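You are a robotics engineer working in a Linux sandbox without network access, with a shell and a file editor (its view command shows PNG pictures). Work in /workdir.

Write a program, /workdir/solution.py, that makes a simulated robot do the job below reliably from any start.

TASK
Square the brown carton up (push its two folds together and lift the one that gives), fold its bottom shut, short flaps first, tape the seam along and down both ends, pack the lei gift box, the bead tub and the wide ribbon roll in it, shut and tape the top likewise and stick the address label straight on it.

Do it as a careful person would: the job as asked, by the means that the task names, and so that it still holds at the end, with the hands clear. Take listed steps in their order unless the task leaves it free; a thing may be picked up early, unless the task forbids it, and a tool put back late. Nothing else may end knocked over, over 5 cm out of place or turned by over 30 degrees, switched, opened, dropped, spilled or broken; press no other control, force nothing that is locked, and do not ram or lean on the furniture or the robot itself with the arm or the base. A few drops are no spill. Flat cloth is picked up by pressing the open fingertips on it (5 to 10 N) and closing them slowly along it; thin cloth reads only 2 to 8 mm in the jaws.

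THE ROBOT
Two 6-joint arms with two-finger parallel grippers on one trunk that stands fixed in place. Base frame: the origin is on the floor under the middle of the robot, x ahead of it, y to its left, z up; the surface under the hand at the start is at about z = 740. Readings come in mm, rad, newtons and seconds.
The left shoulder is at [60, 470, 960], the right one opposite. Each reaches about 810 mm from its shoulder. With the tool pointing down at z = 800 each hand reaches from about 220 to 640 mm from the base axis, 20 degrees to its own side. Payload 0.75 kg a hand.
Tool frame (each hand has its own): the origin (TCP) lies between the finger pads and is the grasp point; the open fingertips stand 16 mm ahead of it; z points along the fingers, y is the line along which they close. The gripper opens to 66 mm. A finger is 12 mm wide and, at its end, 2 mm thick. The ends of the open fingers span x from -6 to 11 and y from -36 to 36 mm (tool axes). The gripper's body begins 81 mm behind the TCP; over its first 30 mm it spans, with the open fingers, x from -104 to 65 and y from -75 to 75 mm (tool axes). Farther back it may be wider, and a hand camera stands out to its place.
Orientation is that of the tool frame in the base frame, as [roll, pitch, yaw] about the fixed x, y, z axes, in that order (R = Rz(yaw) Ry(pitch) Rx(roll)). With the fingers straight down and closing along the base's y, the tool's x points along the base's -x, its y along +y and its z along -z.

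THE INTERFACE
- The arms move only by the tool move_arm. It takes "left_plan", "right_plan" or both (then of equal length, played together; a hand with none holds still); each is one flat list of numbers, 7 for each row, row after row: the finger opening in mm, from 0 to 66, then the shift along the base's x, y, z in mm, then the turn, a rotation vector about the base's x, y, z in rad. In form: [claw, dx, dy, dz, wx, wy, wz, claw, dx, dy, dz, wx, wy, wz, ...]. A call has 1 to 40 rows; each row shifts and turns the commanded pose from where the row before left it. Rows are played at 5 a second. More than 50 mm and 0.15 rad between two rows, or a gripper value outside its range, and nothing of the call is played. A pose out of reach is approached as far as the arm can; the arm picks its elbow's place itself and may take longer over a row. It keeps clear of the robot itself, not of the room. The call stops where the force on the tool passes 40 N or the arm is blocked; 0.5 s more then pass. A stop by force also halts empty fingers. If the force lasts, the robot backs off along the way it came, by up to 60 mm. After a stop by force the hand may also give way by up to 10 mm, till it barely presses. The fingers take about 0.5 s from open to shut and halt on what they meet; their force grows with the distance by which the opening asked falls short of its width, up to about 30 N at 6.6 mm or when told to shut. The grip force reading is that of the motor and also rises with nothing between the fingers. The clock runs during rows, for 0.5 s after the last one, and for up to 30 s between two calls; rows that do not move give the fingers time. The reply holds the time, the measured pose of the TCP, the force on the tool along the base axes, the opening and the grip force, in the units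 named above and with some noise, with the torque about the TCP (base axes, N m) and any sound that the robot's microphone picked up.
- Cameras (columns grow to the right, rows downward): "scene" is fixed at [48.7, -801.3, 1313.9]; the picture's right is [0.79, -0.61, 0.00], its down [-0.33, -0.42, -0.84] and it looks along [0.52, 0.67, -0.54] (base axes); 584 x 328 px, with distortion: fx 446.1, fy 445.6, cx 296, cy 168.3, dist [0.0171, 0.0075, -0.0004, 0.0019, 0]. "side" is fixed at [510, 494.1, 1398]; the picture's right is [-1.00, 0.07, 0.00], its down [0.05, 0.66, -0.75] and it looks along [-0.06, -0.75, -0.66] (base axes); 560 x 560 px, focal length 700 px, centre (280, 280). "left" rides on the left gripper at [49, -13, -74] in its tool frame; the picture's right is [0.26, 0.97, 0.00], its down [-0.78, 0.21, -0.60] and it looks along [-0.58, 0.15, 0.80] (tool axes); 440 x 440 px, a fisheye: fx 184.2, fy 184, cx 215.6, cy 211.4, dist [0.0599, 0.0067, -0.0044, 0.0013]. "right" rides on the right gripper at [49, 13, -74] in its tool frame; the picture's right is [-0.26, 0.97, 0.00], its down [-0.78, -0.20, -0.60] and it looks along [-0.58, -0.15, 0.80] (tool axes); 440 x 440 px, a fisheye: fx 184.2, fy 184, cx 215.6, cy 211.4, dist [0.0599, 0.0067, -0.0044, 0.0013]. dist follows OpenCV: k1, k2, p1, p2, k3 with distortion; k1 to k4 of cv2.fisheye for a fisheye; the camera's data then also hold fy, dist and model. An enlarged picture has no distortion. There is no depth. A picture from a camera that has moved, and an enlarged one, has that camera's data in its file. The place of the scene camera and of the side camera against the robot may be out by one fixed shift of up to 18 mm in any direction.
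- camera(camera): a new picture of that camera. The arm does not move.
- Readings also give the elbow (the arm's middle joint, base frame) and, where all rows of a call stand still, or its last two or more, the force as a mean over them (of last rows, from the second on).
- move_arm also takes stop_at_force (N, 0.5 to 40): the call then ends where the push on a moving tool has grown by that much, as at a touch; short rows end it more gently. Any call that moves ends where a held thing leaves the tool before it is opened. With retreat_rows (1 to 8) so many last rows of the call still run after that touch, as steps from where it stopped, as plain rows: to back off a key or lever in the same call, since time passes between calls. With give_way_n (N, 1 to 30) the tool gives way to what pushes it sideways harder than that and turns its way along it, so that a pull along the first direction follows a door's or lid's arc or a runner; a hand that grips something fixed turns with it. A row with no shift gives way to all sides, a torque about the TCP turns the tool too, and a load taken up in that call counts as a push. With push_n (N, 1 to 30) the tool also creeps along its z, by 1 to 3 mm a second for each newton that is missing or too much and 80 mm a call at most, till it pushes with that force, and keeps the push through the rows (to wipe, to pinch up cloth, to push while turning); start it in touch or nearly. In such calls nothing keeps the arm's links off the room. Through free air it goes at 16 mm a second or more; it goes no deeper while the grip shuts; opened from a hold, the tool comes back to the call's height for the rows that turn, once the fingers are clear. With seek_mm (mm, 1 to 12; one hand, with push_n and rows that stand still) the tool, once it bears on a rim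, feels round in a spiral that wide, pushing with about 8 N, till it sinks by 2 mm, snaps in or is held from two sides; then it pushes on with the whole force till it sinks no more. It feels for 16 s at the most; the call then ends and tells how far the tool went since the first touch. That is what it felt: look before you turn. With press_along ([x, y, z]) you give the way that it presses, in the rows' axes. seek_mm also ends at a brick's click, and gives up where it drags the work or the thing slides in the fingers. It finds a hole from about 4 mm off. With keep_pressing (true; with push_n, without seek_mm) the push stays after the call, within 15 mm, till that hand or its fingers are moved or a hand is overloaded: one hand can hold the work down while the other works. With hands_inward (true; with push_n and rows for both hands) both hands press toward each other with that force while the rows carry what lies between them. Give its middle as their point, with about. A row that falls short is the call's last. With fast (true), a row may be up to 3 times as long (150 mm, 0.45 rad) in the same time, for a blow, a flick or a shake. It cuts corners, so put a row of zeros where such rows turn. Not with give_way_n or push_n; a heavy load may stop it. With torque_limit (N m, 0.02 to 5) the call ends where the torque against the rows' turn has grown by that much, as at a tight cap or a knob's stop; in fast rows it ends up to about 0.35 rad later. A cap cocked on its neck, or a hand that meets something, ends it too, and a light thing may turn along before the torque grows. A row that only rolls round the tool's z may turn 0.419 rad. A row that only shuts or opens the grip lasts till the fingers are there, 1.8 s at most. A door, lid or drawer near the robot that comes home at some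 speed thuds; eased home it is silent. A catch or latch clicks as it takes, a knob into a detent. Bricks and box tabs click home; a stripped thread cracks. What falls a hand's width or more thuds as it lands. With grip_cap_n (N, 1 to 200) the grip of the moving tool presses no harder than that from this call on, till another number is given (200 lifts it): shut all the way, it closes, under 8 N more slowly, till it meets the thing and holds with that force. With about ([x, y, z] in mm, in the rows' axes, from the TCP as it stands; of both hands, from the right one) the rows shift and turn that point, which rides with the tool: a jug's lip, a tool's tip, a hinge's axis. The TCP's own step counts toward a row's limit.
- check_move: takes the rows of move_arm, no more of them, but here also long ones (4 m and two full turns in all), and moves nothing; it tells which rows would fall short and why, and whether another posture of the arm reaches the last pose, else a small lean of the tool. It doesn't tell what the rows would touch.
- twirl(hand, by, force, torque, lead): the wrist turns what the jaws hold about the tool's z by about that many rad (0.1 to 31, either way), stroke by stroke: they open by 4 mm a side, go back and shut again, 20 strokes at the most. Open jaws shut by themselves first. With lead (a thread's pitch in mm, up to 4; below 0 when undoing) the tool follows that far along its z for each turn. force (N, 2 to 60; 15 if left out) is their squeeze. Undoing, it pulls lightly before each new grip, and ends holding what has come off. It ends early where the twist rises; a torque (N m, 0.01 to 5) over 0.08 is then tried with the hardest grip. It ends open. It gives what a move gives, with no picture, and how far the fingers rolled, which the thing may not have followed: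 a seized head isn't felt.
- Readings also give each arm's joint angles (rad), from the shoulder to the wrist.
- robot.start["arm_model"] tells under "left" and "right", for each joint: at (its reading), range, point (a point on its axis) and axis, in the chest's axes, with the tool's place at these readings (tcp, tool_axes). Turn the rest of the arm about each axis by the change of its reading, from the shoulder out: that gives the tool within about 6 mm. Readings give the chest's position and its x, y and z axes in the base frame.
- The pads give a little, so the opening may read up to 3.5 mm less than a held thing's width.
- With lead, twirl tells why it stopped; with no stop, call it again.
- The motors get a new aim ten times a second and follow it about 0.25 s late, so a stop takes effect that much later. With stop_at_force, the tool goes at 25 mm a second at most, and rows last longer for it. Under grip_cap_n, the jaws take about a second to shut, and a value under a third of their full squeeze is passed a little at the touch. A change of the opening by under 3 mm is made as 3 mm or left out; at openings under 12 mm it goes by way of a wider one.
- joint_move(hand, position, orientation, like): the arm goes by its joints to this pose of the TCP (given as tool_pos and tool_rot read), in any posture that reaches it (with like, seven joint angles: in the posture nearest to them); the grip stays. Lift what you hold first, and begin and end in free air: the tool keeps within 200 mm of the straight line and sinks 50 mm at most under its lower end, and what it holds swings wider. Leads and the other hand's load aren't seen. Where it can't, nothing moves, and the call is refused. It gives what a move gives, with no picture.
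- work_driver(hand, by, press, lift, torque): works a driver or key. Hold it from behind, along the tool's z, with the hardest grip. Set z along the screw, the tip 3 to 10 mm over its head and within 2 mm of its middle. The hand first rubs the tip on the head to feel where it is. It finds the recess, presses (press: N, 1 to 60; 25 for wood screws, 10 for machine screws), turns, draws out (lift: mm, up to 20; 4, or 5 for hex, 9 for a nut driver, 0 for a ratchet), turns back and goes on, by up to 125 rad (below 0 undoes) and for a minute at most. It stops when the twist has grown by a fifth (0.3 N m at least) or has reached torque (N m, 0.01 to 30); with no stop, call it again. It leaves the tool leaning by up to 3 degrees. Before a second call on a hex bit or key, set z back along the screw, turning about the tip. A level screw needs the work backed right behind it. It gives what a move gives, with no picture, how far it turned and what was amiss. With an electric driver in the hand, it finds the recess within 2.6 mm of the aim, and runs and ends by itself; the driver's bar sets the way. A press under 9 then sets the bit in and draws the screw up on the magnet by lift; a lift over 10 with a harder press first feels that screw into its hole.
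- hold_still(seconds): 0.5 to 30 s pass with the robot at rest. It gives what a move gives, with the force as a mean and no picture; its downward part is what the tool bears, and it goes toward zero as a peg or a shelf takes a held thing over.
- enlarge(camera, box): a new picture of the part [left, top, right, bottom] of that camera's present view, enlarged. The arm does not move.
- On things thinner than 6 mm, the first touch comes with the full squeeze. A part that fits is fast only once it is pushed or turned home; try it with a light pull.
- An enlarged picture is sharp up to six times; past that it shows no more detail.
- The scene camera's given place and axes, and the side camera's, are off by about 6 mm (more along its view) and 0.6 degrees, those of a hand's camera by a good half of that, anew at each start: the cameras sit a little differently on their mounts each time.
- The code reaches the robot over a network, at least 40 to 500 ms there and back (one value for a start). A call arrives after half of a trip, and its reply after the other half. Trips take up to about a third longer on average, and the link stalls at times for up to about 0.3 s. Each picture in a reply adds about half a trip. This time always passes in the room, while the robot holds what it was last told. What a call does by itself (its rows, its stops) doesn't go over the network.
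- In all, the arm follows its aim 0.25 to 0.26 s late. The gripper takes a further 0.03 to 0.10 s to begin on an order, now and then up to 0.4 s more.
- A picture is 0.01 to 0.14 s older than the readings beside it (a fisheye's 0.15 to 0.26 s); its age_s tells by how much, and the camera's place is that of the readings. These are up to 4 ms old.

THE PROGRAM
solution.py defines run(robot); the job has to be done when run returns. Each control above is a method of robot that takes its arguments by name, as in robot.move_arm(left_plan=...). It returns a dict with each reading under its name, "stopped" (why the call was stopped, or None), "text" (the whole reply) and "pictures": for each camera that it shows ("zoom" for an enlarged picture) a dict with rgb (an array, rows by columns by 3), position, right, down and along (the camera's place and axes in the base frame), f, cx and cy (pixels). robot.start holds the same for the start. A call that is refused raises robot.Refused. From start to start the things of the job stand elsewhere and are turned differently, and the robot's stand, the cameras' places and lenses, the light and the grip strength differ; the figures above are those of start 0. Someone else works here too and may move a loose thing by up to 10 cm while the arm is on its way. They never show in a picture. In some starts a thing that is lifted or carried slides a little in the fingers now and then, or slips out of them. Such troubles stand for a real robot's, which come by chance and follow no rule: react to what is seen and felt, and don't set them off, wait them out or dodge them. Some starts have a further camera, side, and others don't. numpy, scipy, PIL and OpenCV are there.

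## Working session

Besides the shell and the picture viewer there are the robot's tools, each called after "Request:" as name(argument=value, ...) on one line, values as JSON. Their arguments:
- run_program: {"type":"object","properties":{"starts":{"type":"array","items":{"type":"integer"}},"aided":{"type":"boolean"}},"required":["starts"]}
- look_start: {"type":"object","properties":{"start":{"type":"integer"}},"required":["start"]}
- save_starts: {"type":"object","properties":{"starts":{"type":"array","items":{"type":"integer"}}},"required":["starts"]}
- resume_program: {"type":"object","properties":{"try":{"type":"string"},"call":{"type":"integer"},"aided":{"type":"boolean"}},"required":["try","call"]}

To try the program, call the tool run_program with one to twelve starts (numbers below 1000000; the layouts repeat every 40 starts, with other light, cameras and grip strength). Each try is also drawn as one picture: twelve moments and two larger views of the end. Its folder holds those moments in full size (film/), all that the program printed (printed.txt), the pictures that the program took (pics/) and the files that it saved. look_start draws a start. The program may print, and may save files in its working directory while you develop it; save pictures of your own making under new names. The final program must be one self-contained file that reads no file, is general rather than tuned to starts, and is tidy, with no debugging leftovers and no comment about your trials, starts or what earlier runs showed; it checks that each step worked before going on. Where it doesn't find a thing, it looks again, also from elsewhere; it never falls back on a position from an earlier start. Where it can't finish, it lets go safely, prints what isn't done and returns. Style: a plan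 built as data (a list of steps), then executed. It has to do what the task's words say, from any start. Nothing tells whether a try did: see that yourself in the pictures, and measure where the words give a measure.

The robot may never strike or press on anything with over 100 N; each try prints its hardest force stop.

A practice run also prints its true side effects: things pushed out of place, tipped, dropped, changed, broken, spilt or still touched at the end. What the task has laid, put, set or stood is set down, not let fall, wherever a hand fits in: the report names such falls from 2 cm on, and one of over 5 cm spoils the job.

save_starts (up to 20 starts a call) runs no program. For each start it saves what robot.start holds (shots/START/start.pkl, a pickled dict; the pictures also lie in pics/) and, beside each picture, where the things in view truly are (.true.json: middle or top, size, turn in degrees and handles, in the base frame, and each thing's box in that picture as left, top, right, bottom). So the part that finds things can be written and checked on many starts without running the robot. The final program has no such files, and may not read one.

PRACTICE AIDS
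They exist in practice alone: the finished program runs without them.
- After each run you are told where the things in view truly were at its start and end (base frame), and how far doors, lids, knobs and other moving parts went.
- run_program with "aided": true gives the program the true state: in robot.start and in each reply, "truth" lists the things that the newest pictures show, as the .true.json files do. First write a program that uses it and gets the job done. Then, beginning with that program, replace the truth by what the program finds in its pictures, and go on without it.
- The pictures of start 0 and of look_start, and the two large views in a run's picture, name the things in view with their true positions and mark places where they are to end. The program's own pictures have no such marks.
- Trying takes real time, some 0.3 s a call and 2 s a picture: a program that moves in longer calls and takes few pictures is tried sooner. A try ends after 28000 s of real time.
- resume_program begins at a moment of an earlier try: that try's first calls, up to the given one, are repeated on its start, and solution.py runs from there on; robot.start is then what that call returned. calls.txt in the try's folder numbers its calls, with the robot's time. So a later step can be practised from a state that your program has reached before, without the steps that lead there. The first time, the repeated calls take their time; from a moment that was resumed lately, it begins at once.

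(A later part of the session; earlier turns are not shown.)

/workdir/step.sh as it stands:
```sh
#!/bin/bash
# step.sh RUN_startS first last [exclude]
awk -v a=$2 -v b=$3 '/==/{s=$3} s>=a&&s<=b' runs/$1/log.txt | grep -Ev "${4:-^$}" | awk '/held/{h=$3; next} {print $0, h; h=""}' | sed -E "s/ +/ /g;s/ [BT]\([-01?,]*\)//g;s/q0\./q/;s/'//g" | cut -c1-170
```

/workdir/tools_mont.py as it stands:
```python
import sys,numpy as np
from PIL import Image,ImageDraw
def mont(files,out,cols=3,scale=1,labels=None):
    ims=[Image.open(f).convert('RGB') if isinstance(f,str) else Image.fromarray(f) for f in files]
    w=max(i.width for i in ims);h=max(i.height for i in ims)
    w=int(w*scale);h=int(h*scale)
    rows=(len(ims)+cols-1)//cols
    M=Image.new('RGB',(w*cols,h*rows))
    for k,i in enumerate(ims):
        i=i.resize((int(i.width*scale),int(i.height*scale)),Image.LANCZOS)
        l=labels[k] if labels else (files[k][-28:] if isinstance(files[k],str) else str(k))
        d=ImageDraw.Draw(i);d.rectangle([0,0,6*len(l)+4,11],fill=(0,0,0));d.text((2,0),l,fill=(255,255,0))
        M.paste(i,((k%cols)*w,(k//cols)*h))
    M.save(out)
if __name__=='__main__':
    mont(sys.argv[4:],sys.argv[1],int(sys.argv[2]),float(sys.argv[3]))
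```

View /workdir/tmp/m.png

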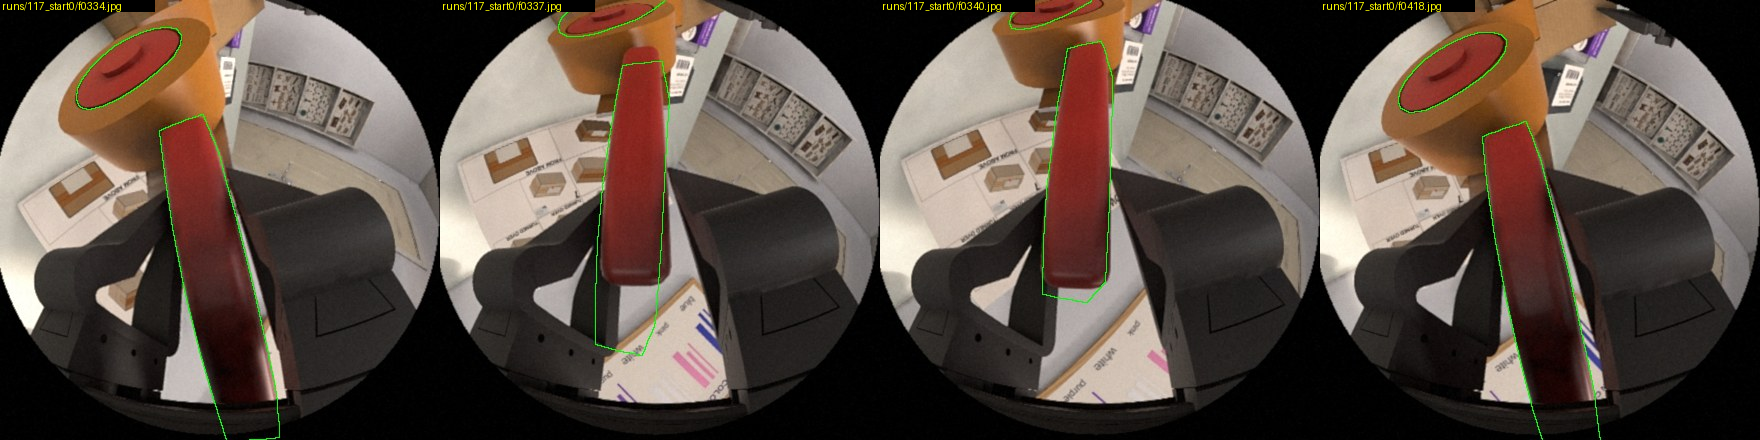

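```bash
cd /workdir && cat dev/dry.py; for d in runs/11[3-7]_*; do echo -n "$d: "; grep ' held ' $d/log.txt | awk '{gsub(/[()]/,"",$3); split($3,a,","); if(NR>1){d=sqrt((a[1]-p1)^2+(a[2]-p2)^2+(a[3]-p3)^2); if(d>14) printf "%s:(%s)->(%s) ",$1,pp,$3}; p1=a[1];p2=a[2];p3=a[3];pp=$3}'; echo; done
```

```text
"""the plan on a kinematic stand-in with surveyed layouts"""
from main import *
import glob,multiprocessing as mp
class Mock:
    class Refused(Exception): pass
    def __init__(s,r): s.start=s.r=dict(r,stopped=None); s.r.pop('pictures',0)
    def move_arm(s,**k):
        for h,a in G.job.arms.arm.items():
            if h+'_plan' not in k and k.get('hand')!=h: continue
            q=a.q-a.offset; P=chain(h,q)[0]; s.r[h+'_tool_pos']=P.p; s.r[h+'_tool_rot']=Rotation.from_matrix(P.R).as_euler('xyz'); s.r[h+'_joint angles']=np.insert(q*JOINT_SIGNS[h],2,0); s.r[h+'_width']=max(a.aim.grip,a.holds)
        s.r['time']+=0.8+max(len(k.get(h+'_plan',[])) for h in HANDS)/35
        return dict(s.r)
    joint_move=move_arm
    def hold_still(s,seconds): s.r['time']+=seconds; return dict(s.r)
def layout(s):
    f=f'/workdir/tmp/lay{s}.pkl'
    if not os.path.exists(f):
        from data import load
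        Vs,arms,T=load(f'/workdir/runs/109_start{s}'); b_arm.HOOK[0]=lambda *a:0; j=Job(Mock(Vs[-1].r))
        for h in HANDS: j.arms[h].offset,j.arms[h].camera_error=arms[h].offset,arms[h].camera_error; j.arms[h].rebase()
        assert j.eyes.find_all(Vs); j.gun_home=j.eyes.poses['gun']; j.arms.robot=None; pickle.dump((j,Vs[-1].r),open(f,'wb')); b_arm.HOOK[0]=hook
    return pickle.load(open(f,'rb'))
Eyes.snap=lambda s,*h:[]
Eyes.see_carton=lambda s,v,*a,**k:(s.room.carton,1)
Eyes.sees_tape=lambda s:not(s.look_at(s.room.carton.pose(-50,0,0),320,['left'])+s.look_at(s.room.carton.pose(200,0,0),220,['right'],0,s.room.carton.pose.yaw+150)+(log('cam',I(s.room.carton.pose.inverse()(s.arms['right'].pose(49,13,-74))),I(s.room.chosen)) or []))
Eyes.sees_label=lambda s,g:not s.look_at(g.p,240,['right'])
_loc=Eyes.locate; Eyes.locate=lambda s,v,*a:_loc(s,v,*a) if v else True
Eyes.confirm=lambda s,n,h:s.poses[n]
Eyes.gun_in_hand=lambda s,o:o
_sq=Arms.squeeze
def sq(s,h,f=200):
    _sq(s,h,f); L=sys._getframe(1).f_locals; return L['item'].size[1] if 'item' in L else HANDLE_WIDTH
Arms.squeeze=sq
_pin=Job.pin_plan
def pin(s,c):
    p,*r=_pin(s,c); return (lambda a,u,f=0,down=0:p(a,u+3*(down==4),f,down),*r)
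Job.pin_plan=pin
_order=Arm.order
def order(s,aim):
    q=s.q; o=_order(s,aim); bad=(s.motors<JOINT_RANGE[:,0])|(s.motors>JOINT_RANGE[:,1])
    if (abs(q-s.q).max()>0.5 or bad.any()) and G.__dict__.get('w')!=G.rb.n and sys._getframe(1).f_code.co_name!='swing': G.w=G.rb.n; log('   BAD',s.hand,I(np.degrees(q)),I(np.degrees(s.q)),[f'{f.name}:{f.lineno}' for f in traceback.extract_stack()[-4:-2]])
    return o
Arm.order=order
def one(s):
    d=f'/tmp/dry{s}'; os.makedirs(d,exist_ok=True); os.chdir(d); open('log.txt','w'); G.job=None; j,r=layout(s); G.rb=None
    g_plan.print=lambda *a:0
    go(Mock(r),job=j,first=1,until=int(os.environ.get('UNTIL',99)),patience=0)
    return f'#### {s}\n'+''.join(l.split(' ',1)[-1].strip()+'; ' if '==' not in l else '['+l.split()[2]+'] ' for l in open('log.txt'))
if __name__=='__main__':
    for o in mp.Pool(2).imap(one,sys.argv[1:]): print(o)
runs/113_start25: 
runs/114_start25: 
runs/115_start0: 296:(stopped)->(127,33,144) 
runs/115_start11: 409:(145,34,127)->(132,33,141) 
runs/115_start13: 
runs/115_start27: 290:(stopped)->(125,32,148) 
runs/115_start33: 
runs/115_start6: 324:(stopped)->(126,33,146) 367:(130,44,144)->(132,16,152) 391:(132,16,152)->(130,32,144) 500:(172,30,84)->(167,46,82) 512:(167,63,68)->(174,62,54) 
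runs/116_start33: 
runs/117_start0: 337:(129,22,148)->(158,86,150) 340:(158,86,150)->(175,90,162) 343:(175,90,162)->(163,95,180) 346:(163,95,180)->(167,26,199) 349:(167,26,199)->(182,21,192) 391:(182,21,192)->(125,34,147) 
runs/117_start11: 318:(stopped)->(131,34,144) 582:(133,48,134)->(stopped) 655:(stopped)->(131,34,140) 
runs/117_start13: 
runs/117_start27: 344:(stopped)->(130,33,146) 655:(131,43,142)->(stopped) 746:(stopped)->(131,31,145) 
runs/117_start33: 378:(stopped)->(138,29,136) 700:(145,44,126)->(stopped) 777:(stopped)->(142,32,134) 856:(145,43,124)->(150,53,113) 862:(153,60,106)->(160,68,91) 
runs/117_start6: 344:(130,15,143)->(126,29,142) 390:(131,33,145)->(129,51,142) 698:(128,52,141)->(129,32,142) 769:(130,33,143)->(131,50,140) 
```

```bash
cd /workdir && grep held runs/117_start0/log.txt | sed -n 5,12p; ./step.sh 117_start27 18 20; ls runs/118*/ | head -40; ls runs/117_start27/p09*.png runs/117_start27/p08[5-9]*.png runs/117_start27/f08[5-9]*.jpg 2>/dev/null; cat dev/pics.py
```

```text
331    held (129,21,148) q0.94 err(3,-2,-1)(3,-3,0)
334    held (129,22,148) q0.94 err(3,-3,-1)(4,-4,0)
337    held (158,86,150) q0.74 err(-1,-18,26)(19,-19,19)
340    held (175,90,162) q0.89 err(-1,-5,7)(14,-4,2)
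343    held (163,95,180) q0.94 err(2,0,2)(11,-2,-2)
346    held (167,26,199) q0.81 err(24,24,3)(15,3,0)
349    held (182,21,192) q0.93 err(2,0,0)(9,-1,0)
391    held (125,34,147) q0.95 err(4,-2,-2)(3,-3,-1)
839 == 18 stick the label on t1730 05:39 
840 spot stick_label (5,90) s0.8 0s 
843 label (534,174) (30) q78 err(3,3,0,2,0) 
852 see err(6,-1,0,1) a(88) B(?,?,?,90) T(90,91,90,92) 
858 see err(6,-1,0,1) a(88) B(90,90,90,90) T(90,91,90,92) 
866 label (-3,2,-1) 0.8 
866 == 19 put the tape gun back t1792 05:41 
870 gun (414,-680) (2) q95 err(7,0,0,1,0) 
877 gun (388,-404) (3) q96 err(8,2,0,1,0) 
877 == 20 take the hands away t1818 05:41 
878 END t1822 05:41 
calls.txt
film
film.png
log.txt
pics
printed.txt
solution.py
track.pkl
runs/117_start27/f0866.jpg
runs/117_start27/f0870.jpg
runs/117_start27/f0877.jpg
runs/117_start27/p0852.png
runs/117_start27/p0858.png
"""pics.py RUN COLS SCALE call... : upper parts of hand pictures -> tmp/m.png"""
import sys,glob,os
from PIL import Image,ImageDraw
def files(run):
    d=f'/workdir/runs/{run}/'
    cs=[int(c[0]) for c in (l.split() for l in open(d+'calls.txt')) if len(c)>3 and c[3] in('camera','enlarge')]
    ps=sorted(glob.glob(d+'pics/*.png'),key=lambda p:int(os.path.basename(p).split('_')[0]))
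    return dict(zip(cs[::-1],ps[::-1]))
if __name__=='__main__':
    M=files(sys.argv[1]); c=int(sys.argv[2]); s=float(sys.argv[3]); ns=list(map(int,sys.argv[4:])); w,h=int(440*s),int(260*s)
    W=Image.new('RGB',(w*c,h*-(-len(ns)//c)))
    for i,n in enumerate(ns):
        W.paste(Image.open(M[n]).crop((0,0,440,260)).resize((w,h),Image.LANCZOS),(i%c*w,i//c*h)); ImageDraw.Draw(W).text((i%c*w,i//c*h),str(n),fill='yellow')
    W.save('/workdir/tmp/m.png')
```

```bash
cd /workdir && d=$(ls -d runs/118*); cat $d/solution.py | head -40; cat $d/log.txt | tail -8; ls $d/pics | tail -12; python3 tools_mont.py tmp/m.png 4 0.9 runs/117_start27/f0843.jpg runs/117_start27/p0852.png runs/117_start27/p0858.png runs/117_start27/f0866.jpg
```

```text
import sys; sys.path.insert(0,'/workdir/dev')
from main import *
@guarded
def run(robot):
    j=ctx(robot,('117_start6',790)); A=j.arms
    for a in A.arm.values(): a.read(robot.start); a.restart(26)
    L=A['left']
    def mv(rows,**k):
        r=G.rb.move_arm(left_plan=[float(x) for g,*d in rows for x in (g,*d,0,0,0)],**k); L.read(r)
        G.rb.camera(camera='left'); t=G.rb.T.get('address label'); log(I(L.pose(TIP)),r['left_width'],r['left_finger_force'],I(r['left_force']),t and I([*t['centre'],t['yaw'],t['tilt']]))
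    mv([(26,0,0,0)])
    mv([(0,0,0,0)]*6,grip_cap_n=200)
    for i in range(4): mv([(0,-7,0,3.3)]*4)
792 (502,80,815) 25.9 0.1 (-2,3,2) (549,78,815,-95,0)
794 (503,80,820) 1.9 23.9 (-9,7,11) (550,78,820,-95,0)
796 (475,79,819) 0.1 23.9 (2,-3,-3) (518,78,825,-95,30)
798 (447,80,831) 0.1 24.3 (2,-3,-3) (495,77,826,-95,6)
800 (420,78,846) 0.1 23.8 (2,-4,-2) (466,76,834,-94,18)
802 (393,78,860) 0.1 24.3 (2,-3,-2) (432,75,832,-94,39)
860_left.json
860_left.png
862_left.json
862_left.png
864_left.json
864_left.png
866_left.json
866_left.png
868_left.json
868_left.png
870_left.json
870_left.png
```

View /workdir/tmp/m.png

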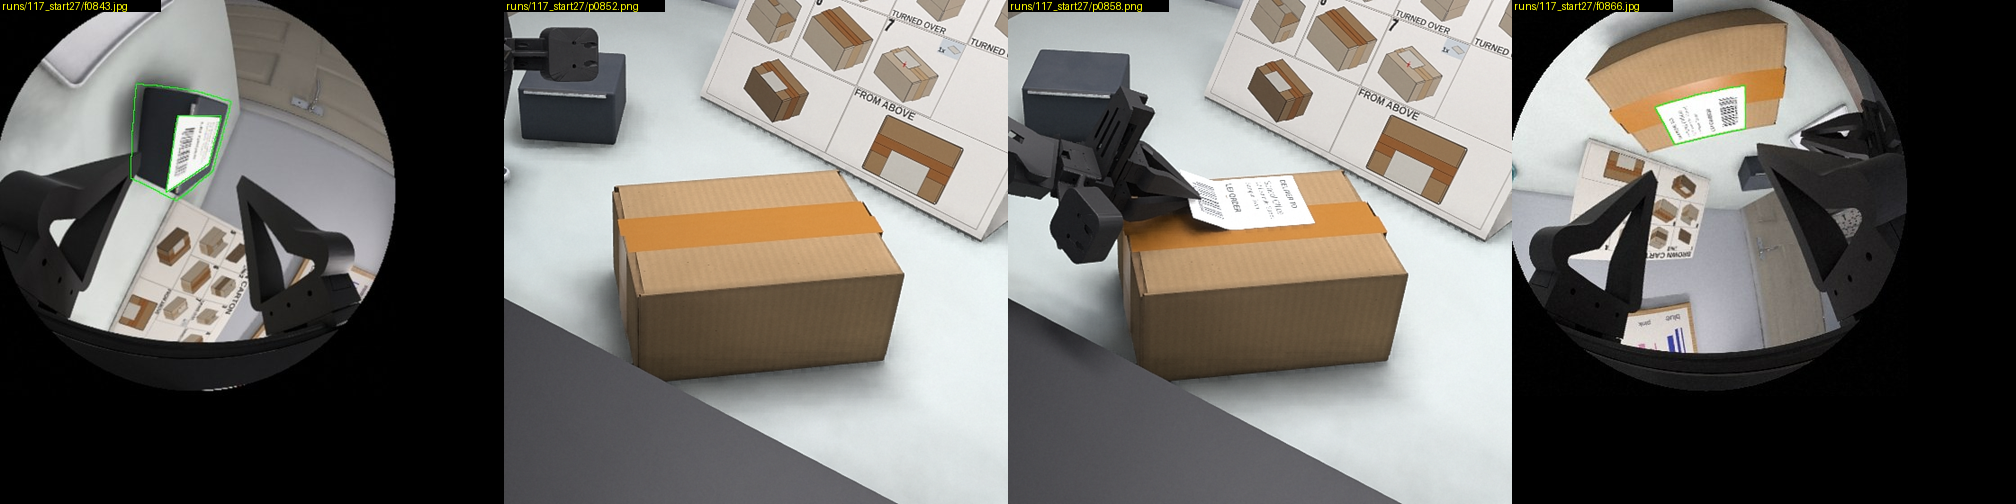

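```bash
cd /workdir && d=$(ls -d runs/118*); python3 tools_mont.py tmp/m.png 3 1 $d/pics/860_left.png $d/pics/866_left.png $d/pics/870_left.png
```

```text
(no output)
```

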